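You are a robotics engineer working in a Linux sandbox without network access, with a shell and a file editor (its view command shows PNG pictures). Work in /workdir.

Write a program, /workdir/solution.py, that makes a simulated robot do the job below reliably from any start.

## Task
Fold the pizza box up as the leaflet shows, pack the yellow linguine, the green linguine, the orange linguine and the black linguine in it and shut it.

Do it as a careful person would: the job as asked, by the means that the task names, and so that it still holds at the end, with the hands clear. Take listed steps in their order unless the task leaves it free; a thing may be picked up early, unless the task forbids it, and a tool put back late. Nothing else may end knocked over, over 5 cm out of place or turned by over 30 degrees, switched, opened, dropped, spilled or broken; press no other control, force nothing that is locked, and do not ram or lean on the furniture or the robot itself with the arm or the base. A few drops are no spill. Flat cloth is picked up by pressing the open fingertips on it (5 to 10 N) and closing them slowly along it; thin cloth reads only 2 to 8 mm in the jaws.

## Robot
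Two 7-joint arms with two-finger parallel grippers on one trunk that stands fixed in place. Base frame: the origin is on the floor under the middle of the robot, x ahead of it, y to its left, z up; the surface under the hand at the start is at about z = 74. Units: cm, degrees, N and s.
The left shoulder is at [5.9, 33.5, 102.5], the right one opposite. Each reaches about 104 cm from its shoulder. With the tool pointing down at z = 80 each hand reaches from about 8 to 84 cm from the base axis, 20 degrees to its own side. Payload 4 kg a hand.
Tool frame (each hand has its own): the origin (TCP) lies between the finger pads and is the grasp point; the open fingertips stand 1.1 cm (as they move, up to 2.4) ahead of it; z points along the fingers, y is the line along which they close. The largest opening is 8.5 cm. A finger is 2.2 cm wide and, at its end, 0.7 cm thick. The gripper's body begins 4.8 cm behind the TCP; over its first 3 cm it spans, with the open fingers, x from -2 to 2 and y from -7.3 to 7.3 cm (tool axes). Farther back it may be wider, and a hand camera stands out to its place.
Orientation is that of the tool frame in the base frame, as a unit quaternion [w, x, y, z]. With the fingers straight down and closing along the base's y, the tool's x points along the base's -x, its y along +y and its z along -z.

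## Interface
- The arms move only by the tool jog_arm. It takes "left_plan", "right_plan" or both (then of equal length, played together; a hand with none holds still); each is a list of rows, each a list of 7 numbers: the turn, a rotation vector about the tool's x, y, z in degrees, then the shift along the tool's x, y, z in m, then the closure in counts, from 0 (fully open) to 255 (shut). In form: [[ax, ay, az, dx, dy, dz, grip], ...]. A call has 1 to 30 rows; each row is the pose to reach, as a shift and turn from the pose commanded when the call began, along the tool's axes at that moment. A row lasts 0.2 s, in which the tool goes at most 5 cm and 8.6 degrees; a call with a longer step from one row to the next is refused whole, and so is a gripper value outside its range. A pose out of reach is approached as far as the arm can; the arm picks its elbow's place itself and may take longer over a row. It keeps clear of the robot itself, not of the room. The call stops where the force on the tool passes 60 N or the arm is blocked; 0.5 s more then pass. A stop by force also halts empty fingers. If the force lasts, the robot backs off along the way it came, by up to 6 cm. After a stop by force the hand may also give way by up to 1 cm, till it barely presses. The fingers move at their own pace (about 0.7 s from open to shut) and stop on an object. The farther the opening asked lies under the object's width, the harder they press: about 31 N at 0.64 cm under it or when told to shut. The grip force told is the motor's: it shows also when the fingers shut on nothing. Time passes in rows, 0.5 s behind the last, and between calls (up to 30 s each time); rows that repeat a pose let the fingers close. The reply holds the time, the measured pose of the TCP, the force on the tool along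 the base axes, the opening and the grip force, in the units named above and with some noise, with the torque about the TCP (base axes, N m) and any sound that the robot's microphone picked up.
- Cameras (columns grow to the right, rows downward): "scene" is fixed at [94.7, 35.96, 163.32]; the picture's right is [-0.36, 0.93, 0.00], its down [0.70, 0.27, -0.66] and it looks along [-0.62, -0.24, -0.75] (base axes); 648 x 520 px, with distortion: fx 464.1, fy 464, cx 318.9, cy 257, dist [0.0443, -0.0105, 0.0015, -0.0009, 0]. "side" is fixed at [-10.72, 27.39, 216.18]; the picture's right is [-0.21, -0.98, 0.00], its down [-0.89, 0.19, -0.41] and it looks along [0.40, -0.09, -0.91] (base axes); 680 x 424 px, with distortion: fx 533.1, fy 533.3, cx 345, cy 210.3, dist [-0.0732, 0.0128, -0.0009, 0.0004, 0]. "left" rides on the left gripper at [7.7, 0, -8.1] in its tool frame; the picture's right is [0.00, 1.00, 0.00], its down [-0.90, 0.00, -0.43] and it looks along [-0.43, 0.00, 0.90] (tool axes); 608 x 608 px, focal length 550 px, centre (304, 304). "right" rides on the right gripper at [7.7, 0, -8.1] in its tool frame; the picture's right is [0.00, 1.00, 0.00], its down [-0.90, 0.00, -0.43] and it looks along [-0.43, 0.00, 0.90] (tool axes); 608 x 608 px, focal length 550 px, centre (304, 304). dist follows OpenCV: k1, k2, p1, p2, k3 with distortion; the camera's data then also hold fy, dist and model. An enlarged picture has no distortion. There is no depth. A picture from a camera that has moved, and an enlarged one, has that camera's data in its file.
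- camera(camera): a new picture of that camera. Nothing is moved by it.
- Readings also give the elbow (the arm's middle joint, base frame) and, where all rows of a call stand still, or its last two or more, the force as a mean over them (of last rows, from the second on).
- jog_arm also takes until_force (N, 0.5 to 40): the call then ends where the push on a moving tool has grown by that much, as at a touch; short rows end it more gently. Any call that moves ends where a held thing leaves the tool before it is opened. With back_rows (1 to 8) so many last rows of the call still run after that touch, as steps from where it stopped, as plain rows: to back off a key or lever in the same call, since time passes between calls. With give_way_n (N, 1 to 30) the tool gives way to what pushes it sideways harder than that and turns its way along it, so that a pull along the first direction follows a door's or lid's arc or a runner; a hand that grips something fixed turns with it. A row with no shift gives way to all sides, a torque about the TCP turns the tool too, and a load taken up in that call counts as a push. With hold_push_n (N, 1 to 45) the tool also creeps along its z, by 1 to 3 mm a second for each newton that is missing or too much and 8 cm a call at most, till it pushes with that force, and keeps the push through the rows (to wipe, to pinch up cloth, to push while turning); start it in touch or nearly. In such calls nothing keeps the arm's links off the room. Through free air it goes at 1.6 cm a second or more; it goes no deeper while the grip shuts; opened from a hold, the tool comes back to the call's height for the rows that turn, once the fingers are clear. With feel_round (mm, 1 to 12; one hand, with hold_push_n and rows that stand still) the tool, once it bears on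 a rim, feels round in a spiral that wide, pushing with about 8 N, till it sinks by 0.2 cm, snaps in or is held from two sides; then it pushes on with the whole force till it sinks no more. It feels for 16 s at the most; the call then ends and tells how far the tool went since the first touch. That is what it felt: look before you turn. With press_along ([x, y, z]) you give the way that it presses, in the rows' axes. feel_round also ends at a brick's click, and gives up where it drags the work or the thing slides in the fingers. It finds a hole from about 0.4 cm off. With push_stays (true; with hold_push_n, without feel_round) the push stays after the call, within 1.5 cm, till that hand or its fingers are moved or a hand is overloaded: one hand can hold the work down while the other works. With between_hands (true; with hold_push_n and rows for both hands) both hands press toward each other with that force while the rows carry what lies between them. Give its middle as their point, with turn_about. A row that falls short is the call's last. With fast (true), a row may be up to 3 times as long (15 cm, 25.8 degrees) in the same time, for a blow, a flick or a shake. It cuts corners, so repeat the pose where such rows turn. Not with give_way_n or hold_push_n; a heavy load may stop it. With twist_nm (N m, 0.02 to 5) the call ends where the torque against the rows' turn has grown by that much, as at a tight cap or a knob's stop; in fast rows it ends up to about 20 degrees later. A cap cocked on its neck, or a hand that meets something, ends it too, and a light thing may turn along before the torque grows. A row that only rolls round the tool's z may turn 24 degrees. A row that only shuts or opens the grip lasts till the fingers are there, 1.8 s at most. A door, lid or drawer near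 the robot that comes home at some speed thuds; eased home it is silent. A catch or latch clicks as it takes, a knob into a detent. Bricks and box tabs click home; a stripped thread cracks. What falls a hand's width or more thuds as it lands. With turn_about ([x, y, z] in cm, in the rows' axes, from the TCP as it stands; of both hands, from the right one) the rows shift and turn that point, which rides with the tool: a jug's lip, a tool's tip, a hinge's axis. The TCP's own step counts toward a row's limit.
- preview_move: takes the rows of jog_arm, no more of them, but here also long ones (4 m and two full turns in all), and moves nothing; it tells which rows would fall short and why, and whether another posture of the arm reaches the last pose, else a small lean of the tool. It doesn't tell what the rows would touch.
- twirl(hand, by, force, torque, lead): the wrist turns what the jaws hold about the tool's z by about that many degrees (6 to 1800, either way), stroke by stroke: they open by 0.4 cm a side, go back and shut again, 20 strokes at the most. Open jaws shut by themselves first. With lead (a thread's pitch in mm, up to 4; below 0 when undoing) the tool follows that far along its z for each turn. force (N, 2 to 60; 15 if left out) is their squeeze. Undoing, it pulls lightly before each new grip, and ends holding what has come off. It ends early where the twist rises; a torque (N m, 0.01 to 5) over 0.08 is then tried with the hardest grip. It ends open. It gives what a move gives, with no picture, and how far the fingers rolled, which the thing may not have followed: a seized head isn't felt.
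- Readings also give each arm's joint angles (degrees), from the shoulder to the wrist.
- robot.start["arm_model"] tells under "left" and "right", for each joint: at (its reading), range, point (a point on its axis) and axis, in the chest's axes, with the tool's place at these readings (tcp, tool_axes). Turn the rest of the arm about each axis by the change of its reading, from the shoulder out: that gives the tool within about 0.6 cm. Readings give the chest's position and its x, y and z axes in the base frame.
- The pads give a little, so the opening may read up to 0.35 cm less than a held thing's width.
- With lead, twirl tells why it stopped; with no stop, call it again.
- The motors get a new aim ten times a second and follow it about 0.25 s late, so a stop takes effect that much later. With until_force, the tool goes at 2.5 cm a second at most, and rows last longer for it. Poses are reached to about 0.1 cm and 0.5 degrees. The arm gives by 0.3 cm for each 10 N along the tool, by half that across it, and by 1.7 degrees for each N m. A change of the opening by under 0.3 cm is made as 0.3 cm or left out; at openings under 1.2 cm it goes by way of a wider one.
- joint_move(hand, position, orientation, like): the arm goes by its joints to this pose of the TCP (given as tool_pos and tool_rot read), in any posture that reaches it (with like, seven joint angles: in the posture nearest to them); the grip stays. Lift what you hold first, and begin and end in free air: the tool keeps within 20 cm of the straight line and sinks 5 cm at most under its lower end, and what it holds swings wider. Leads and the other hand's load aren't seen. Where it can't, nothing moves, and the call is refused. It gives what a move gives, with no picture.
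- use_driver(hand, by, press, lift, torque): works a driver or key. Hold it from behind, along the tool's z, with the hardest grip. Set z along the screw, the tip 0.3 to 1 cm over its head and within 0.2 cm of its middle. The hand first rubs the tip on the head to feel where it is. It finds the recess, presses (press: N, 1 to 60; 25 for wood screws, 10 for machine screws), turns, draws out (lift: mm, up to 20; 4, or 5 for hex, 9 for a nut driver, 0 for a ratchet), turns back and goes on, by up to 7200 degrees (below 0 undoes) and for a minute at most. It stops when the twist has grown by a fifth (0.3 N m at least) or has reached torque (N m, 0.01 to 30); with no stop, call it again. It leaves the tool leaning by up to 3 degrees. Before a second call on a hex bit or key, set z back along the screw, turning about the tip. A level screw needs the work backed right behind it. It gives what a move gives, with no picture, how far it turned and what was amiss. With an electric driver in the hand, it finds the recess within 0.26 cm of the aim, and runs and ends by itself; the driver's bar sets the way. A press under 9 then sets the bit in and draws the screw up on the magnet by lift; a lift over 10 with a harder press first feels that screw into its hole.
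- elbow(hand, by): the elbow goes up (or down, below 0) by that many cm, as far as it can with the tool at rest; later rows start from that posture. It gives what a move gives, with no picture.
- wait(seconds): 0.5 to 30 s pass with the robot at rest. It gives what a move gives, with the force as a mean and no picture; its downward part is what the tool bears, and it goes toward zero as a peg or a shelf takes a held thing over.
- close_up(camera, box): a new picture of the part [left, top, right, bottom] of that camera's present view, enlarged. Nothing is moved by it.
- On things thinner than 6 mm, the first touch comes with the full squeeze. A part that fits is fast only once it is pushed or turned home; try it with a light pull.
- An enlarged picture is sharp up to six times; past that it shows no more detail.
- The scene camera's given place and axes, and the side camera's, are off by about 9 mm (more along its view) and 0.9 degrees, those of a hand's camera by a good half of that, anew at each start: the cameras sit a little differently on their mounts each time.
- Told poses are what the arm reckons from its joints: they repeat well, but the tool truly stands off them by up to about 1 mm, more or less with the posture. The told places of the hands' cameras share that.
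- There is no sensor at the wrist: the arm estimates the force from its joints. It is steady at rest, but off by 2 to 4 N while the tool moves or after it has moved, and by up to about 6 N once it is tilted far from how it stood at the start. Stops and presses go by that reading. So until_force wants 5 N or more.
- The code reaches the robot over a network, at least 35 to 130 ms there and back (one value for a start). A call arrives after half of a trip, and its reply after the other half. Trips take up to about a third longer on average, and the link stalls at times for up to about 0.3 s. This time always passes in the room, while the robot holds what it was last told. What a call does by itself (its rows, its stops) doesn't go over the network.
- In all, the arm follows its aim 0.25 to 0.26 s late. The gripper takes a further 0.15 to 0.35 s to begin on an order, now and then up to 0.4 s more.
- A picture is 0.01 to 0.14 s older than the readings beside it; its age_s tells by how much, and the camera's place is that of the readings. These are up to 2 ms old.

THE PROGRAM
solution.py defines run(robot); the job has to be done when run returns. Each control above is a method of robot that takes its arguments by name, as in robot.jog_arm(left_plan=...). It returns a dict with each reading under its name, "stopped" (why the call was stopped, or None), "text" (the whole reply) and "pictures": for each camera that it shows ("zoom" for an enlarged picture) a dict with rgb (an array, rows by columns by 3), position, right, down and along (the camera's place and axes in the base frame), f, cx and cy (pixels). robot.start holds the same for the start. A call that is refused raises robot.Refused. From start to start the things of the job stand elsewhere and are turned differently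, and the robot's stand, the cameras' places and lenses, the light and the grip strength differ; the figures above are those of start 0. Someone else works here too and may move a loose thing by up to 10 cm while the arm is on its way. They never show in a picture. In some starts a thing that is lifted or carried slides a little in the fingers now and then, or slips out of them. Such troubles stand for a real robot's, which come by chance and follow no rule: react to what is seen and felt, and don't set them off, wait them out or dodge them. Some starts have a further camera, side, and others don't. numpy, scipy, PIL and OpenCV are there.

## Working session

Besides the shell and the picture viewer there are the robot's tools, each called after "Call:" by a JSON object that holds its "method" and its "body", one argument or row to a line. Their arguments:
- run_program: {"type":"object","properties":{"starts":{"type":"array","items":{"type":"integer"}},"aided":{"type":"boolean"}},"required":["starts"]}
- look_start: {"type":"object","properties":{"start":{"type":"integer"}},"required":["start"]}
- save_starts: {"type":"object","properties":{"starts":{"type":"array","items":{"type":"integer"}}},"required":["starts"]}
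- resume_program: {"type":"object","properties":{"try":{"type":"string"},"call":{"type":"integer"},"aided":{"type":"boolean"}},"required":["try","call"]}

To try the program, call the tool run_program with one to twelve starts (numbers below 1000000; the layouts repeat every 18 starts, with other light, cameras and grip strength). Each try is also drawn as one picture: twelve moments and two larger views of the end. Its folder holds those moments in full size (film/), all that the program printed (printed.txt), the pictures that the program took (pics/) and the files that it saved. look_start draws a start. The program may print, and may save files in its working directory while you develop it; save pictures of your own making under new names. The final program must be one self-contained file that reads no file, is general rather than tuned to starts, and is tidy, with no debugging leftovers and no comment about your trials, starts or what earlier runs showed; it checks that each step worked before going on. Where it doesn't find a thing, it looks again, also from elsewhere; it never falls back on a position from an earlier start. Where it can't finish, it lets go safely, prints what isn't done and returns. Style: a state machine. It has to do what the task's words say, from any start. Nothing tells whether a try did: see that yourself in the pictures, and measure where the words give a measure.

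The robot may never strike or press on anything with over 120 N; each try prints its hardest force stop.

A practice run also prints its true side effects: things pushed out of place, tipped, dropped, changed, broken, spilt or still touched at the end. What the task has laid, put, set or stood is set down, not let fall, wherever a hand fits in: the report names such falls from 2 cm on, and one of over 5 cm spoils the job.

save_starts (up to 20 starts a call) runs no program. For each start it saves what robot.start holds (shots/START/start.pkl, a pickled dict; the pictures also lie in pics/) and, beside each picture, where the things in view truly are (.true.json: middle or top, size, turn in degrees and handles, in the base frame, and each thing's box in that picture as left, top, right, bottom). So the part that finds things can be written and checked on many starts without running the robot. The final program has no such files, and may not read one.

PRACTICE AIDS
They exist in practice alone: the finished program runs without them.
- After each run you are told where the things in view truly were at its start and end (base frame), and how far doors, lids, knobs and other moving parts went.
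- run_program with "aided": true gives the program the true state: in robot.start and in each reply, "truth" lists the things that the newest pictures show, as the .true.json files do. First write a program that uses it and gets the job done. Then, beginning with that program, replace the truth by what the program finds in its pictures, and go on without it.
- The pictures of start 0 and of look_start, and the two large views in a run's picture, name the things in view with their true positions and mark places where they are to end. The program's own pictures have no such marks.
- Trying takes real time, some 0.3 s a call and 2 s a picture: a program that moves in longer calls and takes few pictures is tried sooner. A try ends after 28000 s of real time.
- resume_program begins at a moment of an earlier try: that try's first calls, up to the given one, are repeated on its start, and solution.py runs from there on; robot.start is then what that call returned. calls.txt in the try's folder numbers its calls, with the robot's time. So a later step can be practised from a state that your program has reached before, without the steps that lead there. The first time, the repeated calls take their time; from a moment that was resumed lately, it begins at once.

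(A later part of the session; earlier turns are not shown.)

```bash
cd /workdir && cat src/30_vision.py
```

```text
# ---------------------------------------------------------------------------------------------- seeing the box

class View:
    """A picture with its camera. `mount` corrects the told camera: a shift and a turn along its own axes."""

    def __init__(self, picture, camera, mount, width=None):
        self.camera = camera
        self.rgb = np.asarray(picture['rgb'], np.float32)
        red, green, blue = np.moveaxis(self.rgb + 6, 2, 0)
        self.tint = np.log(red / blue)
        self.light = np.log((red + green + blue) / 3)
        self.grey = np.percentile(self.tint[::4, ::4], 25)
        self.told = np.asarray(picture['position'], float), np.column_stack([picture[k] for k in ('right', 'down', 'along')])
        self.f = picture['f']
        self.centre = vec(picture['cx'], picture['cy']) - 0.5
        self.set_mount(mount)
        self.free = np.ones(self.tint.shape, np.float32)
        if width is not None:
            rows, columns = np.indices(self.tint.shape)
            aside = np.abs(columns - self.centre[0])
            below = rows - 400 - 3 * width
            self.free *= (below < 0) | (aside < 25 * width - 30 - 0.1 * below) | (aside > 27 * width + 50 + 1.1 * below)

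    def set_mount(self, mount):
        position, axes = self.told
        self.position, self.axes = position + axes @ mount[:3], axes @ turn(mount[3:])

    def project(self, points):
        seen = (points - self.position) @ self.axes
        return self.centre + self.f * seen[..., :2] / np.maximum(seen[..., 2:], 1e-3)

    def rays(self, pixels):
        flat = (pixels - self.centre) / self.f
        return np.concatenate([flat, np.ones_like(flat[..., :1])], axis=-1) @ self.axes.T

    def at_height(self, pixels, z):
        rays = self.rays(pixels)
        return self.position + rays * ((z - self.position[2]) / np.minimum(rays[..., 2:], -1e-3))

    def shows(self, pixels, margin=0):
        return ((pixels >= margin) & (pixels <= vec(*self.tint.shape[::-1]) - 1 - margin)).all(axis=-1)

    @staticmethod
    def sample(image, pixels):
        return cv2.remap(image, pixels.astype(np.float32), None, cv2.INTER_LINEAR, borderMode=cv2.BORDER_REPLICATE)


def first_hit(frames, origin, rays):
    """For each ray, the multiple of it at which it first meets card."""
    R, t = frames
    start = np.einsum('kji,kj->ki', R, origin - t)
    way = np.einsum('kji,nj->kni', R, rays)
    reach = (CARD / 2 - start[:, None, 2]) / np.where(np.abs(way[..., 2]) < 1e-6, 1e-6, way[..., 2])
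    met = label_at(start[:, None] + way * reach[..., None]) == np.arange(len(R))[:, None]
    return np.where(met & (reach > 0), reach, np.inf).min(axis=0)


class Rim:
    """The points of the box's edges that a view can show: those against the table, and those that bare their flutes."""

    def __init__(self, box, view):
        frames = R, t = box.frames()
        pick = np.flatnonzero((RIM_CREASE < 0) | (vec(*box.folds.values())[RIM_CREASE] > 50))
        owner, creased = RIM_OWNER[pick], RIM_CREASE[pick] >= 0
        middle = np.einsum('nij,nj->ni', R[owner], RIM_PLACE[pick]) + t[owner]
        outward = np.einsum('nij,nj->ni', R[owner], RIM_OUT[pick])
        facing = (unit(view.position - middle) * R[owner, :, 2]).sum(axis=1)
        lift = np.sign(facing)[:, None] * CARD / 2
        point = middle + lift * R[owner, :, 2]
        pixel = view.project(point)
        along = np.cross(R[owner, :, 2], outward)
        normal = unit(view.project(point + 0.05 * along) - pixel)[:, ::-1] * (1, -1)
        normal *= np.sign(((view.project(point + 0.05 * outward) - pixel) * normal).sum(axis=1))[:, None]
        cut = np.maximum(((view.project(2 * middle - point) - pixel) * normal).sum(axis=1), 0) * ~creased
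        clear = first_hit(frames, view.position, middle - 0.05 * outward - view.position) > 0.995
        clear &= np.abs((unit(view.position - middle) * along).sum(axis=1)) < 0.8
        beyond = [np.isinf(first_hit(frames, view.position, view.rays(pixel + normal * (cut[:, None] + d)))) for d in (3, 7)]
        skyline = beyond[0] & beyond[1] & (np.abs(facing) > np.where(creased, 0.6, 0.12))
        fluted = (np.abs(RIM_OUT[pick, 0]) > 0.85) & (cut > 3.5)
        keep = clear & (skyline | fluted) & view.shows(pixel, 10)
        keep &= view.sample(view.free, pixel[:, None])[:, 0] > 0.5
        self.owner, self.local = owner[keep], (RIM_PLACE[pick] + lift * Z)[keep]
        self.pixel, self.normal, self.cut = pixel[keep], normal[keep], cut[keep]
        self.skyline, self.fluted, self.view = skyline[keep], fluted[keep], view

    def strips(self, image, steps, sideways):
        """The image round each point, by sideways shift, point and step along the normal."""
        line = self.pixel[:, None] + self.normal[:, None] * steps[..., None]
        across = self.normal[:, None, ::-1] * (1, -1)
        return np.array([self.view.sample(image, line + across * d) for d in sideways])

    def measure(self, window):
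        """How far along its normal the picture shows each point's edge, in pixels; NaN where it shows none."""
        if not len(self.owner):
            return np.zeros(0)
        flutes = self.find_flutes(window)
        return np.where(np.isfinite(flutes), flutes, self.find_steps(window))

    def find_steps(self, window):
        steps = np.arange(-window - 6, window + 20)
        tint, light = (self.strips(image, steps, range(-2, 3)).mean(axis=0) for image in (self.view.tint, self.view.light))
        rows = np.arange(len(tint))[:, None]
        at = np.arange(5, 2 * window + 8)[None]
        far = at + np.minimum(np.round(self.cut).astype(int), 11)[:, None] + 3
        outside = (tint[rows, far] + tint[rows, far + 2]) / 2
        drop = (tint[rows, at - 3] + tint[rows, at - 4]) / 2 - outside
        dark = light[rows, at - 3] - light[rows, far + 2]
        plain = np.abs(light[rows, at - 2] - light[rows, at - 5]) < 0.25
        d_light, d_tint = (v[rows, at - 1] - v[rows, at + 1] for v in (light, tint))
        strength = np.hypot(np.where(self.cut[:, None] > 1.5, np.maximum(d_light, 0), d_light), 1.5 * np.maximum(d_tint, 0))
        onto_table = (drop > 0.18) & (drop < 1.2) & (dark < 1.2) & (outside < self.view.grey + 0.42)
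        return best_peak(strength, plain & (strength > 0.12) & onto_table & self.skyline[:, None])

    def find_flutes(self, window):
        steps = np.arange(-window - 1, window + 2) + self.cut[:, None] / 2
        light = self.strips(self.view.light, steps, range(-10, 11, 2))
        rough = ndimage.gaussian_filter1d(np.abs(np.diff(light, axis=0)).mean(axis=0), 1.5, axis=1)
        warm = self.strips(self.view.tint, steps, range(-10, 11, 4)).mean(axis=0) > self.view.grey + 0.15
        return best_peak(rough, (rough > 0.1) & warm & self.fluted[:, None])


def best_peak(strength, allowed):
    """For each row, how far from its middle the highest allowed peak lies; NaN where there is none."""
    before, here, after = strength[:, :-2], strength[:, 1:-1], strength[:, 2:]
    good = (here >= before) & (here > after) & allowed[:, 1:-1]
    place = np.arange(here.shape[1]) - here.shape[1] // 2 + 0.5 * (before - after) / np.minimum(before - 2 * here + after, -1e-6)
    return np.where(good.any(axis=1), place[np.arange(len(here)), np.argmax(here * good, axis=1)], np.nan)


class Fit(NamedTuple):
    box: Box
    found: int         # the edge points that the pictures confirm
    expected: int      # those that they ought to
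    doubt: float       # how loosely they pin the box down

    @property
    def score(self):
        return self.found - 0.5 * (self.expected - self.found)

    @property
    def share(self):
        return self.found / max(self.expected, 100)

    @property
    def sound(self):
        return self.share > 0.6 and self.doubt < 0.05


def fit_box(box, views, free=None, mounts=None, windows=(16, 10, 6, 3, 3)):
    """Fit the box's outline to the views.

    `free` gives the folds that are fitted too, each with its expected spread; `mounts` (camera: correction) are
    improved in place.
    """
    free, cameras = free or {}, list(mounts or ())
    start = np.concatenate([[box.x, box.y, box.yaw], [box.folds[name] for name in free], *[mounts[c] for c in cameras]])
    spread = np.concatenate([[3, 3, 10], list(free.values()), [0.5] * 6 * len(cameras)])
    expected = np.where(np.arange(len(start)) < 3 + len(free), start, 0)

    def unpack(state):
        for k, camera in enumerate(cameras):
            mounts[camera] = state[3 + len(free) + 6 * k:][:6]
        for view in views:
            if view.camera in cameras:
                view.set_mount(mounts[view.camera])
        return Box(*state[:3], box.z, {**box.folds, **dict(zip(free, state[3:]))})

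    def misses(state, rims, offsets):
        R, t = unpack(state).frames()
        return np.concatenate([
            ((rim.view.project(np.einsum('nij,nj->ni', R[rim.owner], rim.local) + t[rim.owner]) - rim.pixel) * rim.normal).sum(axis=1)
            - offset for rim, offset in zip(rims, offsets)])

    state = start.copy()
    for window in windows:
        rims = [Rim(unpack(state), view) for view in views]
        offsets = [rim.measure(window) for rim in rims]
        miss = misses(state, rims, offsets)
        found = np.isfinite(miss)
        slope = np.column_stack([(misses(state + d, rims, offsets) - miss)[found] / 0.01 for d in np.eye(len(state)) * 0.01])
        step = np.zeros(len(state))
        for scale in np.geomspace(window, max(window / 5, 0.7), 6):
            weight = 1 / (1 + ((miss[found] + slope @ step) / scale) ** 2) ** 2
            step = -np.linalg.solve(slope.T @ (slope * weight[:, None]) + np.diag(4 / spread ** 2),
                                    slope.T @ (miss[found] * weight) + 4 * (state - expected) / spread ** 2)
        state = state + step
    close = np.abs(np.nan_to_num(misses(state, rims, offsets), nan=99)) < 1.8
    firmness = slope[close[found], :3].T @ slope[close[found], :3]
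    doubt = np.sqrt(np.diag(np.linalg.inv(firmness + 1e-3 * np.eye(3)))) @ (1, 1, 0.3)
    return Fit(unpack(state), int(close.sum()), len(close), doubt)


class Chart:
    """A grid on the table top, onto which views are laid."""

    CELL = 0.5

    def __init__(self, x_range, y_range, z):
        self.corner, self.z = vec(x_range[0], y_range[0]), z
        self.x, self.y = np.meshgrid(np.arange(*x_range, self.CELL), np.arange(*y_range, self.CELL), indexing='ij')

    def lay(self, view, image, height=0.0):
        """The image as seen from above, and which cells the view shows."""
        pixels = view.project(np.stack([self.x, self.y, np.full_like(self.x, self.z + height)], axis=-1))
        blur = max(0.4 * self.CELL * view.f / (view.position[2] - self.z - height), 0.5)
        shown = view.shows(pixels, 2) & (view.sample(view.free, pixels) > 0.99)
        return view.sample(cv2.GaussianBlur(image, (0, 0), blur), pixels), shown

    def stamp(self, polygons, radius):
        """A square patch round the origin with the polygons filled in."""
        half = int(radius / self.CELL)
        patch = np.zeros((2 * half + 1,) * 2, np.uint8)
        for polygon in polygons:
            corners = (np.asarray(polygon)[:, 1::-1] / self.CELL + half) * 16
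            cv2.fillPoly(patch, [corners.round().astype(np.int32)], 1, shift=4)
        return patch.astype(np.float32)

    @staticmethod
    def correlate(image, patch):
        return cv2.filter2D(image.astype(np.float32), -1, patch.astype(np.float32), borderType=cv2.BORDER_CONSTANT)


def silhouette(box, eye):
    """The panels' shadows on the table, as cast from the eye, about the box's origin."""
    shadows = []
    for panel, R, t in zip(PANELS.values(), *box.frames()):
        corners = np.column_stack([panel.outline, np.full(len(panel.outline), CARD / 2)]) @ R.T + t
        shadows.append(eye + (corners - eye) * (eye[2] - box.z) / np.maximum(eye[2] - corners[:, 2:], 5) - box.origin)
    return shadows


def search_box(box, views, chart, yaws):
    """The place and yaw at which the box's outline best meets the steps of tint in the views."""
    slopes = []
    for view in views:
        tint, shown = chart.lay(view, view.tint, CARD)
        slope = np.array(np.gradient(tint)) * ndimage.binary_erosion(shown)
        slope *= np.minimum(1, 0.15 / np.maximum(np.hypot(*slope), 1e-6))
        slopes.append(ndimage.gaussian_filter(slope, (0, 1, 1)))
    if max(box.folds.values()) < 5:
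        views, slopes = views[:1], [np.sum(slopes, axis=0)]
    best = (-np.inf, box)
    for yaw in yaws:
        turned, score = Box(box.x, box.y, yaw, box.z, box.folds), 0
        for view, slope in zip(views, slopes):
            outline = np.gradient(ndimage.gaussian_filter(chart.stamp(silhouette(turned, view.position), 40), 1))
            score = score + chart.correlate(slope[0], outline[0]) + chart.correlate(slope[1], outline[1])
        cell = np.unravel_index(np.argmax(score), score.shape)
        if score[cell] > best[0]:
            best = score[cell], Box(chart.x[cell], chart.y[cell], yaw, box.z, box.folds)
    return best[1]


def best_fit(box, views, guesses, swing=24):
    """Fit the box with each of the guesses at its folds, and keep the one that the views bear out best.

    Where none fits well at the expected place, the box is searched for round about, turned by up to `swing`.
    """
    starts = [box.folded(guess) for guess in guesses]
    angles = np.array([list(start.folds.values()) for start in starts])
    free = {name: 10 if np.ptp(column) > 5 else 3 for name, column in zip(NAMES, angles.T) if column.max() > 5}
    fits = [fit_box(start, views, free) for start in starts]
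    if max(fits, key=lambda fit: fit.score).share < 0.85:
        chart = Chart((box.x - 40, box.x + 40), (box.y - 55, box.y + 55), box.z)
        fits += [fit_box(search_box(start, views, chart, box.yaw + np.arange(-swing, swing + 1, 3)), views, free) for start in starts]
    return max(fits, key=lambda fit: fit.score)


def clutter(box, views, chart):
    """For each cell, 0 where the table is bare or under the box, 1 where it is not, and between where it is unseen."""
    bare, seen = np.zeros((2, *chart.x.shape))
    cells = np.stack([chart.x, chart.y, np.full_like(chart.x, box.z)], axis=-1)
    for view in views:
        (tint, shown), (light, _) = (chart.lay(view, image) for image in (view.tint, view.light))
        covered = np.isfinite(first_hit(box.frames(), view.position, cells.reshape(-1, 3) - view.position)).reshape(shown.shape)
        near = ndimage.distance_transform_edt(~covered) * chart.CELL
        beside = shown & (near > 1.5) & (near < 4)
        if not covered.any() or beside.sum() < 50:
            continue
        smooth = cv2.GaussianBlur(view.light, (0, 0), 1.0)
        sharp, _ = chart.lay(view, cv2.dilate(np.hypot(*np.gradient(smooth)), np.ones((5, 5), np.uint8)))
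        plain = (np.abs(tint - np.percentile(tint[beside], 35)) < 0.17) & (sharp < 0.07) & (light > np.median(light[beside]) - 1.0)
        bare += shown & (plain | (near < 1.5))
        seen += shown
    return np.where(seen > 0, bare < 0.5 * seen, 0.2)


def plan_work_place(box, blocked, chart):
    """The place for the box that leaves room for the hands and lies well within their reach."""
    def patch(x0, x1, y0, y1, yaw):
        return chart.stamp([np.array([(x0, y0, 0), (x1, y0, 0), (x1, y1, 0), (x0, y1, 0)]) @ turn(Z * yaw).T], 42)

    def outside(value, low, high):
        return np.maximum(np.maximum(low - value, value - high), 0)

    best = (np.inf, box)
    for yaw in (0, -4, 4, -8, 8):
        room = sum(weight * np.maximum(patch(-13 - more, 16 + more, -33 - more, 14 + more, yaw),
                                       patch(-8 - more, 8 + more, 0, 20.5 + more, yaw))
                   for more, weight in ((0, 1.0), (1.5, 0.2), (3.5, 0.03)))
        cost = chart.correlate(blocked, room) * chart.CELL ** 2 + 0.08 * abs(yaw)
        cost += 0.06 * outside(chart.x, 43, 46) ** 2 + 0.02 * outside(chart.y, -20, -14) ** 2
        cost += 0.02 * np.hypot(chart.x - box.x, chart.y - box.y)
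        cost += 0.5 * outside(np.hypot(chart.x - 6, chart.y - 28.5), 0, 66) ** 2
        cost[(outside(chart.x, 35, 52) > 0) | (outside(chart.y, -32, 0) > 0)] = np.inf
        cell = np.unravel_index(np.argmin(cost), cost.shape)
        if cost[cell] < best[0]:
            best = cost[cell], Box(chart.x[cell], chart.y[cell], yaw, box.z, box.folds)
    return best[1]
```

```bash
cd /workdir && cat src/40_arms.py
```

```text
# ---------------------------------------------------------------------------------------------- the arms
# A pose is seven numbers: the TCP, the heading of the hand's camera (not wrapped, as the wrist cannot spin round),
# the lean of the wrist off the vertical (toward x and toward y), and the jaws' opening.

DOWN = np.diag([-1.0, 1.0, -1.0])
CAMERA_PLACE = vec(7.7, 0, -8.1)
CAMERA_PITCH = 25.5
WRIST = 31.0
WRIST_RANGE = (25.5, 71.0)
OPEN = 8.5


class Trouble(Exception):
    """A step cannot go on as planned."""


def leaning(lean):
    return turn(vec(-lean[1], lean[0], 0))


def tool_axes(pose):
    return leaning(pose[4:6]) @ turn(Z * (pose[3] - 180)) @ DOWN


def finger_length(width):
    """How far the fingertips stand ahead of the TCP at this opening."""
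    return 2.45 - 8.12 * (1 - np.sqrt(1 - ((width / 2 - 0.62) / 6.657) ** 2))


def moved(pose, shift):
    return pose + np.pad(np.asarray(shift, float), (0, 4))


def opened(pose, width):
    return np.append(pose[:6], width)


def backed(pose, by):
    return moved(pose, -by * tool_axes(pose)[:, 2])


def eye(place, az, pitch):
    """The pose that has the hand's camera at a place in the room, looking this far off the vertical."""
    pose = vec(0, 0, 0, az, *((pitch - CAMERA_PITCH) * heading(az)[:2]), OPEN)
    return moved(pose, place - tool_axes(pose) @ CAMERA_PLACE)


class Arms:
    """Both arms. `aim` holds the pose that each hand was last told."""

    def __init__(self, robot):
        self.robot = robot
        self.readings = dict(robot.start)
        self.clicks = 0
        self.aim, self.shoulder = {}, {}
        for hand in HANDS:
            model = robot.start['arm_model'][hand]
            self.shoulder[hand] = self.read('chest position') + np.array(model['point'][1]) @ self.read('chest axes')
            forearm = azimuth(self.read(hand + '_tool_pos') - self.read(hand + '_elbow'))
            self.aim[hand] = vec(0, 0, 0, forearm + model['axis'][6][2] * model['at'][6], 0, 0, min(self.width(hand), OPEN))
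            self.settle(hand)

    def call(self, control, **arguments):
        try:
            reply = getattr(self.robot, control)(**arguments)
        except self.robot.Refused as refusal:
            raise Trouble(f'{control} was refused: {refusal}') from refusal
        self.readings.update(reply)
        self.clicks += sum(line.count('click') for line in reply['text'].splitlines() if line.startswith('heard'))
        return reply

    def read(self, name):
        return np.array(self.readings[name], float)

    def width(self, hand):
        return float(self.readings[hand + '_grip_width'])

    def pose(self, hand):
        """The measured pose, with the opening that was asked."""
        axes = Rotation.from_quat(np.roll(self.read(hand + '_tool_rot'), -1)).as_matrix()
        lean = -unit(axes[:2, 2]) * np.degrees(np.arccos(np.clip(-axes[2, 2], -1, 1)))
        az = self.aim[hand][3] + wrap(azimuth(leaning(lean).T @ axes[:, 0]) - self.aim[hand][3])
        return vec(*self.read(hand + '_tool_pos'), az, *lean, self.aim[hand][6])

    def settle(self, hand):
        """Count later moves from where the hand is; this is right only while it bears no load."""
        self.aim[hand] = self.pose(hand)

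    def wait(self, seconds):
        self.call('wait', seconds=seconds)

    def rows(self, hand, poses):
        origin, axes = self.aim[hand][:3], tool_axes(self.aim[hand])
        rows, spin = [], np.zeros(3)
        for pose in poses:
            short = rotvec(axes.T @ tool_axes(pose))
            spin = min(short, short - 360 * unit(short), key=lambda way: np.linalg.norm(way - spin))
            closure = int(np.clip(round(255 * (1 - pose[6] / OPEN)), 0, 255))
            rows.append([*spin.tolist(), *((pose[:3] - origin) @ axes / 100).tolist(), closure])
        return rows

    def path(self, hand, poses, stride=4.0, swing=8.0):
        """The rows that lead through the poses, none longer than stride or turning more than swing."""
        steps = []
        for a, b in zip([self.aim[hand], *poses], poses):
            count = max(np.linalg.norm(b[:3] - a[:3]) / stride, np.linalg.norm(b[3:6] - a[3:6]) / swing, 1)
            steps += [opened(a + (b - a) * t, b[6]) for t in np.linspace(0, 1, int(np.ceil(count - 1e-6)) + 1)[1:]]
        return steps

    def play(self, hand, poses, carrying=False, **options):
        """Play rows for a hand. Returns whether a touch ended them."""
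        while poses:
            count = min(30, len(poses))
            while count > 1 and max(abs(pose[3] - self.aim[hand][3]) for pose in poses[:count]) > 160:
                count -= 1
            reply = self.call('jog_arm', **{hand + '_plan': self.rows(hand, poses[:count])}, **options)
            stop = reply['stopped'] or ('a pose was out of reach' if 'out of reach' in reply['text'] else None)
            if not stop:
                self.aim[hand], poses = poses[count - 1], poses[count:]
                continue
            row = re.search(r'row (\d+)', reply['stopped'] or reply['text'])
            row = int(np.clip(int(row.group(1)), 1, count)) if row else count
            self.aim[hand] = poses[row - 1]
            self.settle(hand)
            if 'changed by as much' in stop:
                return True
            if carrying or 'held thing left' not in stop:
                raise Trouble(stop)
            poses = self.path(hand, poses[row - 1:], 4.9, 8.5)
        return False

    def stroke(self, hand, poses, stride=1.0, swing=4.0, **options):
        """Lead a hand through poses at which it may touch things."""
        return self.play(hand, self.path(hand, poses, stride, swing), **options)

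    def travel(self, hand, poses):
        """Lead a hand through poses in free air."""
        self.play(hand, self.path(hand, [self.within_reach(hand, pose) for pose in self.path(hand, poses)], 4.9, 8.5))
        self.settle(hand)

    def approach(self, hand, pose):
        """Go slowly to a pose that ought to be free."""
        if self.stroke(hand, [pose], 0.4, until_force=9):
            raise Trouble(f'something is in the way of the {hand} hand')

    def feel(self, hand, pose):
        """Set the fingertips down where the pose expects a surface. Returns how much higher it lies."""
        self.stroke(hand, [moved(pose, Z * -0.5)], 0.2, until_force=16)
        return self.pose(hand)[2] - pose[2]

    def jaws(self, hand, width, rows=4):
        self.play(hand, [opened(self.aim[hand], width)] * rows)

    def lean_on(self, hand, force):
        """Press straight down, and keep pressing while the other hand works."""
        down = (-Z @ tool_axes(self.aim[hand])).tolist()
        try:
            self.play(hand, [self.aim[hand]] * 8, hold_push_n=force, push_stays=True, press_along=down)
        except Trouble:
            self.play(hand, [self.aim[hand]] * 8, hold_push_n=0.8 * force, push_stays=True, press_along=down)

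    def lift(self, hand, by):
        """Take a hand off what it bears on."""
        self.settle(hand)
        start = self.aim[hand]
        self.stroke(hand, [moved(start, Z * 2.5)], 0.6)
        self.settle(hand)
        self.travel(hand, [moved(start, Z * by)])

    def raise_elbow(self, hand):
        """Undo the sideways drift of the elbow, which would bring it near the other arm."""
        if abs(self.read(hand + '_joint angles')[2]) > 20:
            self.call('elbow', hand=hand, by=20)
            self.settle(hand)

    def arm_span(self, hand, pose):
        return backed(pose, WRIST)[:3] - self.shoulder[hand]

    def shortfall(self, hand, poses):
        """By how much the wrist would have to leave the shell round the shoulder that it can reach."""
        spans = [np.linalg.norm(self.arm_span(hand, pose)) for pose in poses]
        return max(WRIST_RANGE[0] - min(spans), max(spans) - WRIST_RANGE[1], 0)

    def within_reach(self, hand, pose):
        """The pose, shifted level and as little as needed for the arm to reach it."""
        span = self.arm_span(hand, pose)
        low, high = np.sqrt(np.maximum((vec(*WRIST_RANGE) + (-0.5, 0.5)) ** 2 - span[2] ** 2, 1))
        level = np.linalg.norm(span[:2])
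        return moved(pose, span * (1, 1, 0) * (np.clip(level, low, high) / level - 1))

    def reaches(self, hand, poses):
        steps = [self.within_reach(hand, pose) for pose in self.path(hand, poses)]
        steps = [steps[k] for k in np.unique(np.linspace(0, len(steps) - 1, 30).round().astype(int))]
        return 'every row is in reach' in self.call('preview_move', **{hand + '_plan': self.rows(hand, steps)})['text']

    def choose(self, hand, make, variants):
        """The first variant for which the hand can go through all of the poses make(variant)."""
        short = [self.shortfall(hand, make(variant)) for variant in variants]
        for k in np.argsort(short, kind='stable'):
            if short[k] <= 0.5 and self.reaches(hand, make(variants[k])):
                return variants[k]
        raise Trouble(f'the {hand} hand does not reach its work')
```

```bash
cd /workdir && sed -n 1,330p src/50_job.py
```

```text
# ---------------------------------------------------------------------------------------------- the job

TABLE = 74.0
SLOTS = {'yellow': (3.3, -3.3), 'green': (-3.3, -3.3), 'orange': (3.3, 3.3), 'black': (-3.3, 3.3)}
SIDES = ('near side', 'far side')
WIDE, NARROW = 6.5, 4.35
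SPRING_BACK = 0.585
CRACKED, UP = 10, 65
WING_RANGE = (82.5, 85)
TRIES = 5

LATCHED = {'front wall': 89, 'wall top': 88, 'inner wall': 91, 'far side': 89, 'near side': 89, 'far front ear': 90, 'near front ear': 90}
SHUT = {'back wall': 90, 'lid': 92, 'near wing': 88, 'far wing': 88, 'flap': 88}

# Where a hand looks from: the hand, its camera's place in the box frame, and its angle off the vertical.
STATIONS = {
    'sides': ('right', (0, -17, 32), 18),
    'front': ('left', (0, 8, 32), 0),
    'lid': ('right', (0, -30, 30), 13),
    'tray': ('left', (0, 0, 36), -3),
}
# The views from which each hand learns how its camera sits: place, heading and angle off the vertical.
CALIBRATION = {
    'left': (((-5, 8, 32), -170, 10), ((0, 8, 26), -90, 12), ((6, 10, 22), 0, 20), ((0, 12, 32), -45, 0)),
    'right': (((0, -14, 30), 90, 18), ((7, -20, 24), 0, 20), ((-2, -22, 32), -45, 10), ((0, -26, 26), -100, 22)),
}
# How a hand holds the box down: the hand, the spot, its lean toward the front, the opening and the force.
HOLDS = {
    'floor': ('left', (0, 1.5), 45, OPEN, 42),
    'floor, near half': ('left', (-1.5, 1.5), 45, NARROW, 35),
    'floor, far half': ('left', (1.5, 1.5), 45, NARROW, 35),
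    'floor, front half': ('left', (0, 2.5), 45, NARROW, 25),
    'floor, from behind': ('right', (0, -3), -28, OPEN, 40),
    'lid': ('left', (0, -18.5), 45, OPEN, 42),
    'lid, narrow': ('left', (0, -18.5), 45, NARROW, 42),
}


class Edge(NamedTuple):
    """How a flat panel is raised."""
    station: str
    spot: tuple        # on its crease
    depth: float       # from the crease to the cut edge
    az: float          # the heading of the hand's camera
    push: float        # how far the pad is aimed past the cut edge
    top: float         # how high the pad then goes
    angle: float       # how far the panel is bent over
    crack_hold: str
    bend_hold: str


EDGES = {
    'near side': Edge('sides', (-8.15, -3.7), 4.25, -90, 2.0, 3.0, 140, 'floor', 'floor, far half'),
    'far side': Edge('sides', (8.15, -3.7), 4.25, -90, 2.0, 3.0, 140, 'floor', 'floor, near half'),
    'inner wall': Edge('front', (0, 13.6), 4.1, -180, 1.7, 3.3, 155, 'floor, from behind', 'floor, from behind'),
    'near wing': Edge('lid', (-7.7, -23.5), 3.5, -90, 2.0, 2.6, 147, 'lid', 'lid, narrow'),
    'far wing': Edge('lid', (7.7, -23.5), 3.5, -90, 2.0, 2.6, 149, 'lid', 'lid, narrow'),
    'flap': Edge('lid', (0, -29.15), 3.45, 0, 2.0, 2.6, 136, 'lid, narrow', 'lid, narrow'),
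}
# Each ear's corner of the floor, and the camera's heading while it is folded.
EARS = {'near back ear': (-1, -1, -45), 'far back ear': (1, -1, 45), 'near front ear': (-1, 1, -135), 'far front ear': (1, 1, -45)}


def leans(*directions, sizes=(8, 16, 24, 32)):
    """No added lean, and then ever more of it toward each of the directions."""
    return [vec(0, 0)] + [size * heading(az)[:2] for size in sizes for az in directions]


def rising(angle):
    """The direction, in the box frame, of a panel behind the floor that has been raised by this angle."""
    return vec(0, -np.cos(np.radians(angle)), np.sin(np.radians(angle)))


def any_angle(name):
    return [{name: angle} for angle in (0, 22, 42, 62, 82, 100)]


def tips(box, point, az, lean=(0, 0), width=0.0):
    """The pose that has the fingers' ends over a point of the box frame, and their lowest corner at its height."""
    pose = vec(0, 0, 0, az + box.yaw, *(box.axes[:2, :2] @ lean), width)
    axes = tool_axes(pose)
    drop = 1.1 * abs(axes[2, 0]) + (0.75 + width / 2) * abs(axes[2, 1])
    return moved(pose, box.world(point) + Z * drop - axes[:, 2] * finger_length(width))


def pad(box, point, az, lean, width, toward):
    """The pose that has the inner lower edge of the finger on the side `toward` at a point of the box frame."""
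    pose = vec(0, 0, 0, az + box.yaw, *(box.axes[:2, :2] @ lean), width)
    axes = tool_axes(pose)
    side = np.sign(axes[:, 1] @ box.axes @ toward)
    return moved(pose, box.world(point) + Z * 0.8 * abs(axes[2, 0]) - axes @ (0, side * width / 2, finger_length(width)))


def front_pad(box, x, y, z, lean, width):
    return pad(box, (x, y, z), -180, (0, lean), width, Y)


def behind_lid(box, angle, gap=0.0):
    """The pose that has the shut fingers against the lid's outside, when the lid is raised by this angle."""
    lean = np.interp(angle, (14, 50, 90, 150), (68, 60, 50, 35))
    pose = vec(0, 0, 0, 90 + box.yaw, *(box.axes[:2, :2] @ (0, -lean)), 0)
    axes, normal = tool_axes(pose), rising(angle - 90)
    half = 1.1 * abs(axes[:, 0] @ box.axes @ normal)
    point = vec(0, -8.6, 0.15) + 4.3 * rising(min(angle, 90)) + 13 * rising(angle) + normal * (0.15 + half + gap)
    return moved(pose, box.world(point) - axes[:, 2] * finger_length(0))


def on_flap(box, angle, width, aside):
    """The pose that has the jaws round the flap, when the lid is raised by this angle."""
    flap = angle + min(box.folds['flap'], 152 - angle)
    point = vec(0, -8.6, 0.15) + (20.55 + 0.25 * min(angle / 15, 1)) * rising(angle) + 1.5 * rising(flap)
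    pose = vec(0, 0, 0, box.yaw, *(box.axes[:2, :2] @ (aside, flap - 90)), width)
    return moved(pose, box.world(point) - tool_axes(pose)[:, 2] * finger_length(0))


def round_nest(base, az, lean, width):
    """The pose that has the jaws round a nest whose underside has its middle at `base`."""
    pose = vec(0, 0, 0, az, *(-lean * heading(az)[:2]), width)
    axes = tool_axes(pose)
    middle = base + Z * (0.5 + 1.1 * abs(axes[2, 0]) + 0.9 * abs(axes[2, 2]))
    return moved(pose, middle - axes[:, 2] * (finger_length(5.3) - 0.9))


class Job:
    """The state machine. Each state does one step, looks at the outcome and names the state that comes next."""

    def __init__(self, robot):
        self.arms = Arms(robot)
        self.mounts = {hand: np.zeros(6) for hand in HANDS}
        self.box = Box(45, -16, 0, TABLE)
        self.guesses = [{}]
        self.work_place = None
        self.calibrated = False
        self.looked_from = None
        self.holds = {}
        self.bends = {name: edge.angle for name, edge in EDGES.items()}
        self.packed = []
        self.tries = Counter()

    def run(self):
        state = 'find'
        while state != 'done':
            try:
                state = getattr(self, state)()
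            except Trouble as trouble:
                state = self.recover(trouble)

    def next_state(self):
        """The first of the leaflet's steps that the box, as last seen, still lacks."""
        folds = self.box.folds
        raised = [name for name in SIDES if folds[name] > UP]
        if not self.calibrated:
            return 'calibrate'
        if self.is_shut():
            return 'finish'
        if raised and self.box.gap(self.work_place) > 3 and self.tries['sliding the box'] < TRIES:
            return 'place'
        if not self.is_latched():
            if len(raised) < 2:
                return 'side'
            if any(folds[name] < UP for name in EARS):
                return 'ear'
            return 'inner_wall' if folds['inner wall'] < UP else 'front_wall'
        if folds['back wall'] < CRACKED and self.low_lid_edges():
            return 'lid_edge'
        if folds['back wall'] < 30:
            return 'back_wall'
        return 'pack' if len(self.packed) < len(SLOTS) else 'shut'

    def is_latched(self):
        return self.box.folds['front wall'] > 80 and self.box.folds['wall top'] > UP

    def is_shut(self):
        return self.box.folds['back wall'] > 84 and self.box.folds['back wall'] + self.box.folds['lid'] > 176

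    def low_lid_edges(self):
        def least(name):
            return WING_RANGE[0] if 'wing' in name and self.tries['raising the ' + name] < 3 else 72
        return [name for name in ('near wing', 'far wing', 'flap') if self.box.folds[name] < least(name)]

    def count_try(self, step, most=TRIES):
        self.tries[step] += 1
        if self.tries[step] > most:
            raise GiveUp(f'{step} failed {most} times')

    def note(self, *what):
        pass

    # -------------------------------------------------------------------------- looking

    def view(self, hand):
        picture = self.arms.call('camera', camera=hand)['pictures'][hand]
        return View(picture, hand, self.mounts[hand], self.arms.width(hand))

    def view_from(self, hand, place, az, pitch):
        """A view from a place in the room, or from as near to it as the arm reaches."""
        def poses(variant):
            return [self.arms.within_reach(hand, eye(place, az + variant[0], pitch + variant[1]))]
        self.go(hand, poses(self.arms.choose(hand, poses, ((0, 0), (0, -10), (25, 0), (25, -10), (-25, 0), (0, 10))))[0])
        self.arms.raise_elbow(hand)
        return self.view(hand)

    def look(self, station):
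        """Find the box anew, and which of the guesses at its folds is right."""
        hand, place, pitch = STATIONS[station]
        side = np.sign(self.box.local(self.arms.aim[hand][:3])[0]) or 1
        views = []
        for shifts in ((4 * side, 0, 0), (-4 * side, 0, 0)), ((-2 * side, 3, 6), (2 * side, -3, 6)):
            views += [self.view_from(hand, self.box.world(vec(*place) + shift), self.box.yaw - 90, pitch) for shift in shifts]
            if self.read_box(views):
                self.guesses, self.looked_from = [{}], station
                return
        raise Trouble('the box is not where it was')

    def read_box(self, views):
        box = best_fit(self.box, views, self.guesses)
        self.box = box or self.box
        return box is not None

    def expect(self, guesses):
        """Note what the step that begins may make of the box."""
        self.guesses, self.looked_from = guesses, None

    # -------------------------------------------------------------------------- moving about and holding the box down

    def go(self, hand, pose):
        """Take a hand to a pose in free air, rising before it crosses and sinking after."""
        start = self.arms.aim[hand]
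        rise = pose[2] - start[2]
        if np.linalg.norm(pose[:2] - start[:2]) < 3 or abs(rise) < 3:
            self.arms.travel(hand, [pose])
        else:
            self.arms.travel(hand, [moved(start, Z * 0.7 * rise) if rise > 0 else moved(pose, Z * -0.7 * rise), pose])

    def stand_back(self, hand):
        """Take a hand out of the other's way."""
        self.let_go(hand)
        spot = (0, 22, 22) if hand == 'left' else (0, -38, 22)
        self.go(hand, tips(self.box, spot, -90))
        self.arms.raise_elbow(hand)

    def hold(self, name):
        hand, spot, lean, width, force = HOLDS[name]
        other = HANDS[1 - HANDS.index(hand)]
        if self.holds.get(hand) == name and np.linalg.norm(self.box.local(self.arms.pose(hand)[:3])[:2] - spot) < 3:
            return
        self.let_go(hand, 6)
        if other in self.holds or abs(self.box.local(self.arms.aim[other][:3])[1] - spot[1]) < 9:
            self.stand_back(other)

        def poses(swing):
            return [tips(self.box, (*spot, z), swing - 90, turn(Z * swing)[:2, :2] @ (0, lean), width) for z in (6, 1.3, CARD)]
        over, near, down = poses(self.arms.choose(hand, poses, (0, 12, 24, -12, 36)))
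        self.go(hand, over)
        self.arms.approach(hand, near)
        self.arms.feel(hand, down)
        self.arms.lean_on(hand, force)
        self.holds[hand], self.looked_from = name, None

    def let_go(self, hand, height=9):
        if self.holds.pop(hand, None):
            self.arms.lift(hand, height)

    def get_ready(self, hold, station):
        """Have the box held down, and seen by the hand that is to work on it."""
        for _ in range(3):
            self.hold(hold)
            if self.looked_from == station:
                return
            self.look(station)
        raise Trouble('the box does not stay under the hand')

    # -------------------------------------------------------------------------- finding and placing the box

    def find(self):
        """Survey the table with both hands' cameras."""
        views = []
        for spots in ((46, 14), (46, -28)), ((50, -4), (44, -48)):
            for hand, spot in reversed(list(zip(HANDS, spots))):
                views.append(self.view_from(hand, vec(*spot, self.box.z + 48), -90, 5))
        self.read_table(views)
        return self.next_state()

    def read_table(self, views):
        chart = Chart((10, 90), (-80, 50), self.box.z)
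        box = search_box(self.box, views, chart, np.arange(-180, 180, 3))
        self.box, support = fit_box(box, views, mounts=None if self.calibrated else self.mounts, windows=(24, 16, 10, 6, 3))
        self.work_place = plan_work_place(self.box, clutter(self.box, views, chart), chart)

    def calibrate(self):
        """Learn how each hand's camera sits, from its views of the flat blank."""
        for hand, other in (HANDS, HANDS[::-1]):
            self.stand_back(other)
            views = [self.view_from(hand, self.box.world(place), az + self.box.yaw, pitch) for place, az, pitch in CALIBRATION[hand]]
            self.read_mount(hand, views)
        self.calibrated = True
        return self.next_state()

    def read_mount(self, hand, views):
        mounts = {hand: self.mounts[hand]}
        self.box, support = fit_box(self.box, views, mounts=mounts, windows=(48, 32, 20, 12, 8, 5, 3, 3))
        self.mounts.update(mounts)
        print('cal', np.round(mounts[hand], 2), np.sum(list(support.values()), 0), np.round([self.box.x, self.box.y, self.box.yaw], 2))

    def place(self):
        """Take the box by a raised side and slide it to where both hands can work on it."""
        self.count_try('sliding the box')
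        arms, start, goal = self.arms, self.box, self.work_place
        self.stand_back('left')
        self.let_go('right')
        change = vec(goal.x - start.x, goal.y - start.y, wrap(goal.yaw - start.yaw))

        def poses(variant):
            name, lean = variant
            x = PANELS[name].out[0] * (8.15 + 2.8 / np.tan(np.radians(start.folds[name])))
            track = [tips(start.shifted(*(t * change)), (x, 0, 2), -90, lean) for t in np.linspace(0, 1, 7)]
            return [opened(moved(track[0], Z * 5), 2.5), opened(track[0], 2.5), *track, opened(moved(track[-1], Z * 6), 2.5)]
        variants = [(name, lean) for lean in leans(90, -90) for name in SIDES if start.folds[name] > UP]
        over, down, *track, up = poses(arms.choose('right', poses, variants))
        self.go('right', over)
        arms.approach('right', down)
        self.expect(self.guesses)
        arms.jaws('right', 0)
        if arms.width('right') > 0.12:
            arms.stroke('right', track, 0.8, 2, carrying=True)
            self.box = goal.folded(start.folds)
        self.note('slid', 'right')
        arms.jaws('right', 2.5)
```

```bash
cd /workdir && sed -n 330,649p src/50_job.py
```

```text
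        arms.jaws('right', 2.5)
        arms.stroke('right', [opened(moved(arms.aim['right'], Z * 6), 2.5)], 1.5)
        self.look('sides' if start.folds['back wall'] < CRACKED else 'tray')
        return self.next_state()

    # -------------------------------------------------------------------------- strokes

    def edge_pose(self, name, reach, height, width, lean):
        edge, out = EDGES[name], PANELS[name].out
        return pad(self.box, vec(*edge.spot, height) + out * reach, edge.az, 6 * out[:2] + lean, width, out)

    @staticmethod
    def edge_leans(name):
        along = azimuth(PANELS[name].out) + 90
        return leans(along, along + 180)

    def crack_path(self, name, lean, table=0.0):
        edge = EDGES[name]
        arc = [(np.sqrt(edge.depth ** 2 - z ** 2) - edge.push, table + z) for z in np.linspace(0, edge.top, 13)]
        points = [(edge.depth + 0.9, 6), (edge.depth + 0.9, 0.9), (edge.depth + 0.9, 0), (edge.depth + 0.6, table),
                  *arc, (edge.depth + 1, edge.top), (edge.depth + 1, 7)]
        return [self.edge_pose(name, *point, WIDE, lean) for point in points]

    def crack(self, name):
        """Break a flat panel's crease: push a finger pad against its cut edge, and lift the edge by friction."""
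        arms, hand = self.arms, STATIONS[EDGES[name].station][0]
        lean = arms.choose(hand, lambda lean: self.crack_path(name, lean), self.edge_leans(name))
        over, near, down, *_ = self.crack_path(name, lean)
        self.go(hand, over)
        arms.approach(hand, near)
        table = arms.feel(hand, down)
        path = self.crack_path(name, lean, np.clip(table, -0.4, 0.3) - 0.08)[3:]
        self.expect(any_angle(name))
        arms.stroke(hand, path[:-2], 0.4)
        self.note(f'cracked {table:.2f} {np.round(lean)}', hand)
        arms.stroke(hand, path[-2:], 1.5)

    def bend_path(self, name, lean):
        depth, angle = EDGES[name].depth, self.bends[name]

        def point(fold):
            cos, sin = np.cos(np.radians(fold)), np.sin(np.radians(fold))
            if fold < 90:
                return depth * cos + 0.15 * sin - 0.3, max(0.25, 0.15 + depth * sin - 0.95)
            return (depth - 0.95) * cos + 0.15 * sin - 0.3, 0.15 + (depth - 0.95) * sin
        points = [(depth + 0.6, 6), (depth + 0.6, 0.35), *map(point, np.linspace(12, angle, 22)),
                  *map(point, np.linspace(angle, 70, 8)), (depth * 0.34 + 0.8, 7)]
        return [self.edge_pose(name, *p, NARROW, lean) for p in points]

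    def bend(self, name):
        """Fold a cracked panel far over and keep it there a while, so that its crease takes a set."""
        arms, hand = self.arms, STATIONS[EDGES[name].station][0]
        path = self.bend_path(name, arms.choose(hand, lambda lean: self.bend_path(name, lean), self.edge_leans(name)))
        self.go(hand, path[0])
        arms.approach(hand, path[1])
        self.expect(any_angle(name))
        arms.stroke(hand, path[2:24])
        arms.wait(5)
        self.note('bent', hand)
        arms.stroke(hand, path[24:], 1.5)

    def raise_edge(self, name, bend):
        """Crack a panel's crease where that is still needed, and bend the panel over."""
        edge = EDGES[name]
        self.count_try('raising the ' + name)
        if self.box.folds[name] < CRACKED:
            self.get_ready(edge.crack_hold, edge.station)
        if self.box.folds[name] < CRACKED:
            self.crack(name)
            self.look(edge.station)
        if self.box.folds[name] >= CRACKED:
            self.get_ready(edge.bend_hold, edge.station)
            bend(name)
            self.look(edge.station)

    # -------------------------------------------------------------------------- the leaflet's steps

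    def side(self):
        def effort(name):
            return self.arms.shortfall('right', self.crack_path(name, vec(0, 0)))
        self.raise_edge(min((name for name in SIDES if self.box.folds[name] <= UP), key=effort), self.bend)
        return self.next_state()

    def ear(self):
        """Sweep an ear of a raised side inward with the shut fingers."""
        name = next(name for name in EARS if self.box.folds[name] < UP)
        self.count_try('folding the ' + name)
        sx, sy, az = EARS[name]
        hold, station = ('floor, from behind', 'front') if sy > 0 else ('floor, front half', 'sides')
        self.get_ready(hold, station)
        arms, hand, wall = self.arms, STATIONS[station][0], np.radians(80)
        up, inward, along = vec(sx * np.cos(wall), 0, np.sin(wall)), vec(-sx * np.sin(wall), 0, np.cos(wall)), vec(0, sy, 0)
        crease, axes = vec(sx * 8.15, sy * 8.33, 0.15) + up * 2.7, turn(Z * az)

        def point(fold, gap=0.0, height=None):
            cos, sin = np.cos(np.radians(fold)), np.sin(np.radians(fold))
            normal = along * sin - inward * cos
            half = 1.1 * abs(axes[:, 0] @ normal) + abs(axes[:, 1] @ normal)
            return *(crease + 3 * (along * cos + inward * sin) + normal * (0.15 + half + gap))[:2], height or np.interp(fold, (45, 100), (1, 2))

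        def poses(lean):
            points = [point(0, 1, 6.5), point(0, 1), *map(point, np.linspace(0, 142, 20)),
                      *map(point, np.linspace(142, 75, 7)), point(75, 0.5), point(75, 0.5, 8)]
            return [tips(self.box, p, az, lean) for p in points]
        path = poses(arms.choose(hand, poses, leans(0, 90, -90, 135)))
        self.go(hand, path[0])
        arms.approach(hand, path[1])
        self.expect(any_angle(name))
        arms.stroke(hand, path[2:22], 1.2)
        arms.wait(5)
        self.note('ear', hand)
        arms.stroke(hand, path[22:], 2)
        self.look(station)
        return self.next_state()

    def inner_wall(self):
        """Crease the inner wall while the front wall still lies on the table."""
        def fold_over(name):
            over = [(19, 6, 20), (19, 0.6, 20), (17.5, 0.6, 20), (16.3, 1.6, 20), (15, 2.4, 20), (13.5, 2.8, 20), (12.3, 2.7, 15),
                    (11.5, 2.3, 10), (11, 1.7, 5), (10.8, 1.2, 0), (10.8, 0.8, 0), (11, 1.7, 5), (12, 3, 15), (14, 4, 20), (16, 7, 20)]
            path = [front_pad(self.box, 0, *p, 0) for p in over]
            self.go('left', path[0])
            self.arms.approach('left', path[1])
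            self.expect(any_angle(name))
            self.arms.stroke('left', path[2:-4], 0.7)
            self.arms.wait(5)
            self.note('inner', 'left')
            self.arms.stroke('left', path[-4:])
        self.raise_edge('inner wall', fold_over)
        return self.next_state()

    def front_wall(self):
        """Raise the front wall, roll the inner wall down over the ears, and press its tabs into the slots."""
        self.count_try('latching the front wall')
        self.get_ready('floor, from behind', 'front')
        arms, x = self.arms, -3.5
        if self.box.folds['front wall'] < 30:
            lift = [(15.2, 7, 10), (15.2, 0.8, 10), (15.2, 0.15, 10), (12.9, 0.15, 10), (12.8, 1, 10), (12.5, 2, 10), (11.9, 3, 12), (11.4, 3, 18)]
        else:
            lift = [(13.8, 7, 28), (13.8, 1.8, 28), (12, 2.2, 28)]
        path = [front_pad(self.box, x, *p, WIDE) for p in (*lift, (10, 3.6, 28), (8.8, 4, 35))]
        self.go('left', path[0])
        arms.approach('left', path[1])
        self.expect([LATCHED] + [{'front wall': angle, 'wall top': top, 'inner wall': 86} for angle in (0, 20, 40, 56) for top in (0, 30)])
        try:
            arms.stroke('left', path[2:], 0.5)
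            self.note('raised', 'left')
            arms.stroke('left', [front_pad(self.box, x, 8.8, 4, 35, 3.7)] * 4)
            for y, z, lean in ((5.6, 4.6, 25), (5.7, 3.6, 18), (6, 2.8, 10), (6.5, 2.2, 5), (7.1, 1.6, 0), (7.7, 1.1, 0), (8.3, 0.9, 0)):
                width = (8.85 - y) / np.cos(np.radians(lean))
                arms.stroke('left', [front_pad(self.box, x, 8.85, z - width * np.sin(np.radians(lean)), lean, width)] * 3, 0.5)
            self.note('rolled', 'left')
            if 0.7 < arms.width('left') < 2.5:
                self.press_tabs_home(x)
        finally:
            arms.stroke('left', [front_pad(self.box, x, 9.2, 1.5, 0, width) for width in (2, 3, 4, 5, 6, 7)])
            arms.lift('left', 10)
        self.look('front')
        return self.next_state()

    def press_tabs_home(self, x):
        """While the left hand keeps the rolled wall together, the right presses on its top."""
        arms = self.arms
        arms.jaws('left', 1.3)
        arms.stroke('left', [front_pad(self.box, x, 8.85, 1.5, 0, 1.3)] * 2, 0.5)
        self.let_go('right')
        arms.jaws('left', 1.0, 6)
        self.note('pinched', 'left')
        self.box = self.box.shifted(*(self.box.axes[:2, 1] * (self.box.local(arms.pose('left')[:3])[1] - 8.3)))

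        def poses(lean):
            return [tips(self.box, point, -90, lean) for point in ((5.3, -4, 9), (5.3, 8.25, 8), (5.3, 8.25, 6), (5.3, 8.25, 4.4))]
        behind, over, near, down = poses(arms.choose('right', poses, ((22, -8), (18, -16), (12, -24))))
        arms.travel('right', [behind, over, near])
        clicks = arms.clicks
        arms.feel('right', down)
        arms.lean_on('right', 42)
        self.note('pressed', 'left', 'right')
        for width in (1.3, 1.7, 0.9, 1.3, 2.0, 0.9, 1.4):
            if arms.clicks >= clicks + 2:
                break
            arms.jaws('left', width, 6)
            self.note(f'jaw {width}', 'left', 'right')
        arms.lift('right', 4)
        arms.travel('right', [behind])
        self.stand_back('right')

    def lid_edge(self):
        """Raise a wing or the flap. A wing has to end just short of upright, to slip into the tray and stay there."""
        name = self.low_lid_edges()[0]
        if self.box.folds[name] > UP:
            self.bends[name] = min(self.bends[name] + (WING_RANGE[1] - self.box.folds[name]) / SPRING_BACK, 162)
        self.raise_edge(name, self.bend)
        return self.next_state()

    def get_behind_lid(self, angle):
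        via = [tips(self.box, (0, -35, 20), 45, (0, -10)), tips(self.box, (0, -35, 14), 90, (0, -40))]
        start = behind_lid(self.box, angle, 0.3)
        self.go('right', via[0])
        self.arms.travel('right', [via[1], backed(start, 7)])
        self.arms.stroke('right', [start], 2)

    def leave_lid(self):
        self.arms.settle('right')
        self.arms.travel('right', [backed(self.arms.aim['right'], 6), tips(self.box, (0, -35, 20), 90, (0, -30))])

    def back_wall(self):
        """Lift the lid by its flap, then push the back wall upright from behind."""
        self.count_try('raising the back wall')
        arms = self.arms
        self.get_ready('floor, front half', 'lid')
        self.expect([{'back wall': angle} for angle in (0, 12, 22, 32, 42, 52)])
        if self.box.folds['back wall'] < 15:
            def poses(aside):
                grasp = on_flap(self.box, self.box.folds['back wall'], 3.5, aside)
                return [moved(grasp, Z * 6), grasp, *(on_flap(self.box, angle, 0, aside) for angle in (20, 30, 40, 50, 60, 50, 40, 28))]
            over, grasp, *arc = poses(arms.choose('right', poses, (0, 8, 16)))
            self.go('right', over)
            arms.approach('right', grasp)
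            arms.jaws('right', 0)
            self.note('flap pinched', 'right')
            if arms.width('right') < 0.12:
                raise Trouble('the jaws missed the flap')
            arms.stroke('right', arc[:5], 1.5, carrying=True)
            arms.wait(4)
            arms.stroke('right', arc[5:], 1.5)
            arms.jaws('right', 3.5, 3)
            arms.stroke('right', [backed(arms.aim['right'], 6)], 2)
        self.get_behind_lid(14)
        self.note('behind', 'right')
        arms.stroke('right', [behind_lid(self.box, angle) for angle in (25, 40, 50, 60, 70, 80, 90, 98)], 1.5)
        arms.wait(5)
        arms.stroke('right', [behind_lid(self.box, angle) for angle in (90, 75, 60, 45, 28)], 2.5, 6)
        self.leave_lid()
        self.let_go('left', 12)
        self.look('tray')
        return self.next_state()

    def pack(self):
        arms = self.arms
        colour = next(colour for colour in SLOTS if colour not in self.packed)
        self.count_try(f'packing the {colour} linguine')
        nest, others = self.find_nest(colour)

        def room(az):
            fingers = [nest + side * 4.4 * heading(az + 90) for side in (1, -1)]
            return min([np.linalg.norm((finger - other)[:2]) for finger in fingers for other in others] + [6.0])
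        pick = max(np.arange(-105, 16, 5), key=lambda az: room(az) - 0.003 * abs(az + 45))
        goal, put = self.box.world((*SLOTS[colour], CARD)), self.box.yaw - 45

        def poses(lean):
            def at(point, height, az, width):
                return round_nest(vec(*point[:2], self.box.z + height), az, lean, width)
            return [at(nest, 6, pick, 7.6), at(nest, 1, pick, 7.6), at(nest, 5.8, pick, 4.8), at(goal, 5.8, put, 4.8),
                    at(goal, CARD + 0.1, put, 4.8), at(goal, 9, put, 6.3)]
        over, down, up, across, low, away = poses(arms.choose('left', poses, (0, 10, 20, 30, 38)))
        self.go('left', over)
        arms.approach('left', down)
        arms.jaws('left', 4.8)
        self.note('gripped', 'left')
        arms.stroke('left', [up, across], 2.5, 8, carrying=True)
        arms.stroke('left', [low], 0.4, until_force=6, carrying=True)
        self.note('low', 'left')
        arms.jaws('left', 6.3, 3)
        arms.travel('left', [away])
        self.packed.append(colour)
        self.look('tray')
        return self.next_state()

    def shut(self):
        """Push the lid over, tuck its flap in behind the front wall, and press it home."""
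        self.count_try('shutting the lid')
        arms, box = self.arms, self.box

        def push_lid(*angles, stride):
            if arms.stroke('right', [behind_lid(box, angle) for angle in angles], stride, until_force=16):
                raise Trouble('the lid jams')
        self.go('left', tips(box, (0, 7.7, 8), -90, (0, 45)))
        arms.approach('left', tips(box, (0, 7.7, 5.8), -90, (0, 45)))
        arms.feel('left', tips(box, (0, 7.7, 4.6), -90, (0, 45)))
        arms.lean_on('left', 12)
        self.get_behind_lid(min(box.folds['back wall'], 50) - 12)
        self.expect([SHUT])
        push_lid(*range(40, 140, 10), 142, stride=0.5)
        self.note('142', 'right')
        arms.settle('left')
        arms.stroke('left', [moved(arms.aim['left'], Z * 0.8)], 0.5)
        arms.settle('left')
        arms.travel('left', [tips(box, (0, 11.5, 5.3), -90, (0, 60))])
        push_lid(150, 158, 166, stride=0.4)
        self.note('166', 'right')
        arms.stroke('left', [tips(box, (0, y, 5), -90, (0, 60)) for y in (9.2, 7.8)], 0.3)
        self.note('tucked', 'left')
        push_lid(171, stride=0.3)
        self.note('171', 'right')
        arms.travel('left', [tips(box, (0, 11, 5.3), -90, (0, 60)), tips(box, (0, 15, 10), -90, (0, 50))])
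        push_lid(177, 183, stride=0.3)
        arms.wait(6)
        self.note('183', 'right')
        arms.stroke('right', [behind_lid(box, 172)], 0.3)
        self.leave_lid()
        arms.wait(10)
        self.look('tray')
        return self.next_state()

    def finish(self):
        for hand in HANDS:
            self.stand_back(hand)
        return 'done'

    def recover(self, trouble):
        raise trouble


class GiveUp(Exception):
    """The job cannot be finished."""


def run(robot):
    Job(robot).run()
```

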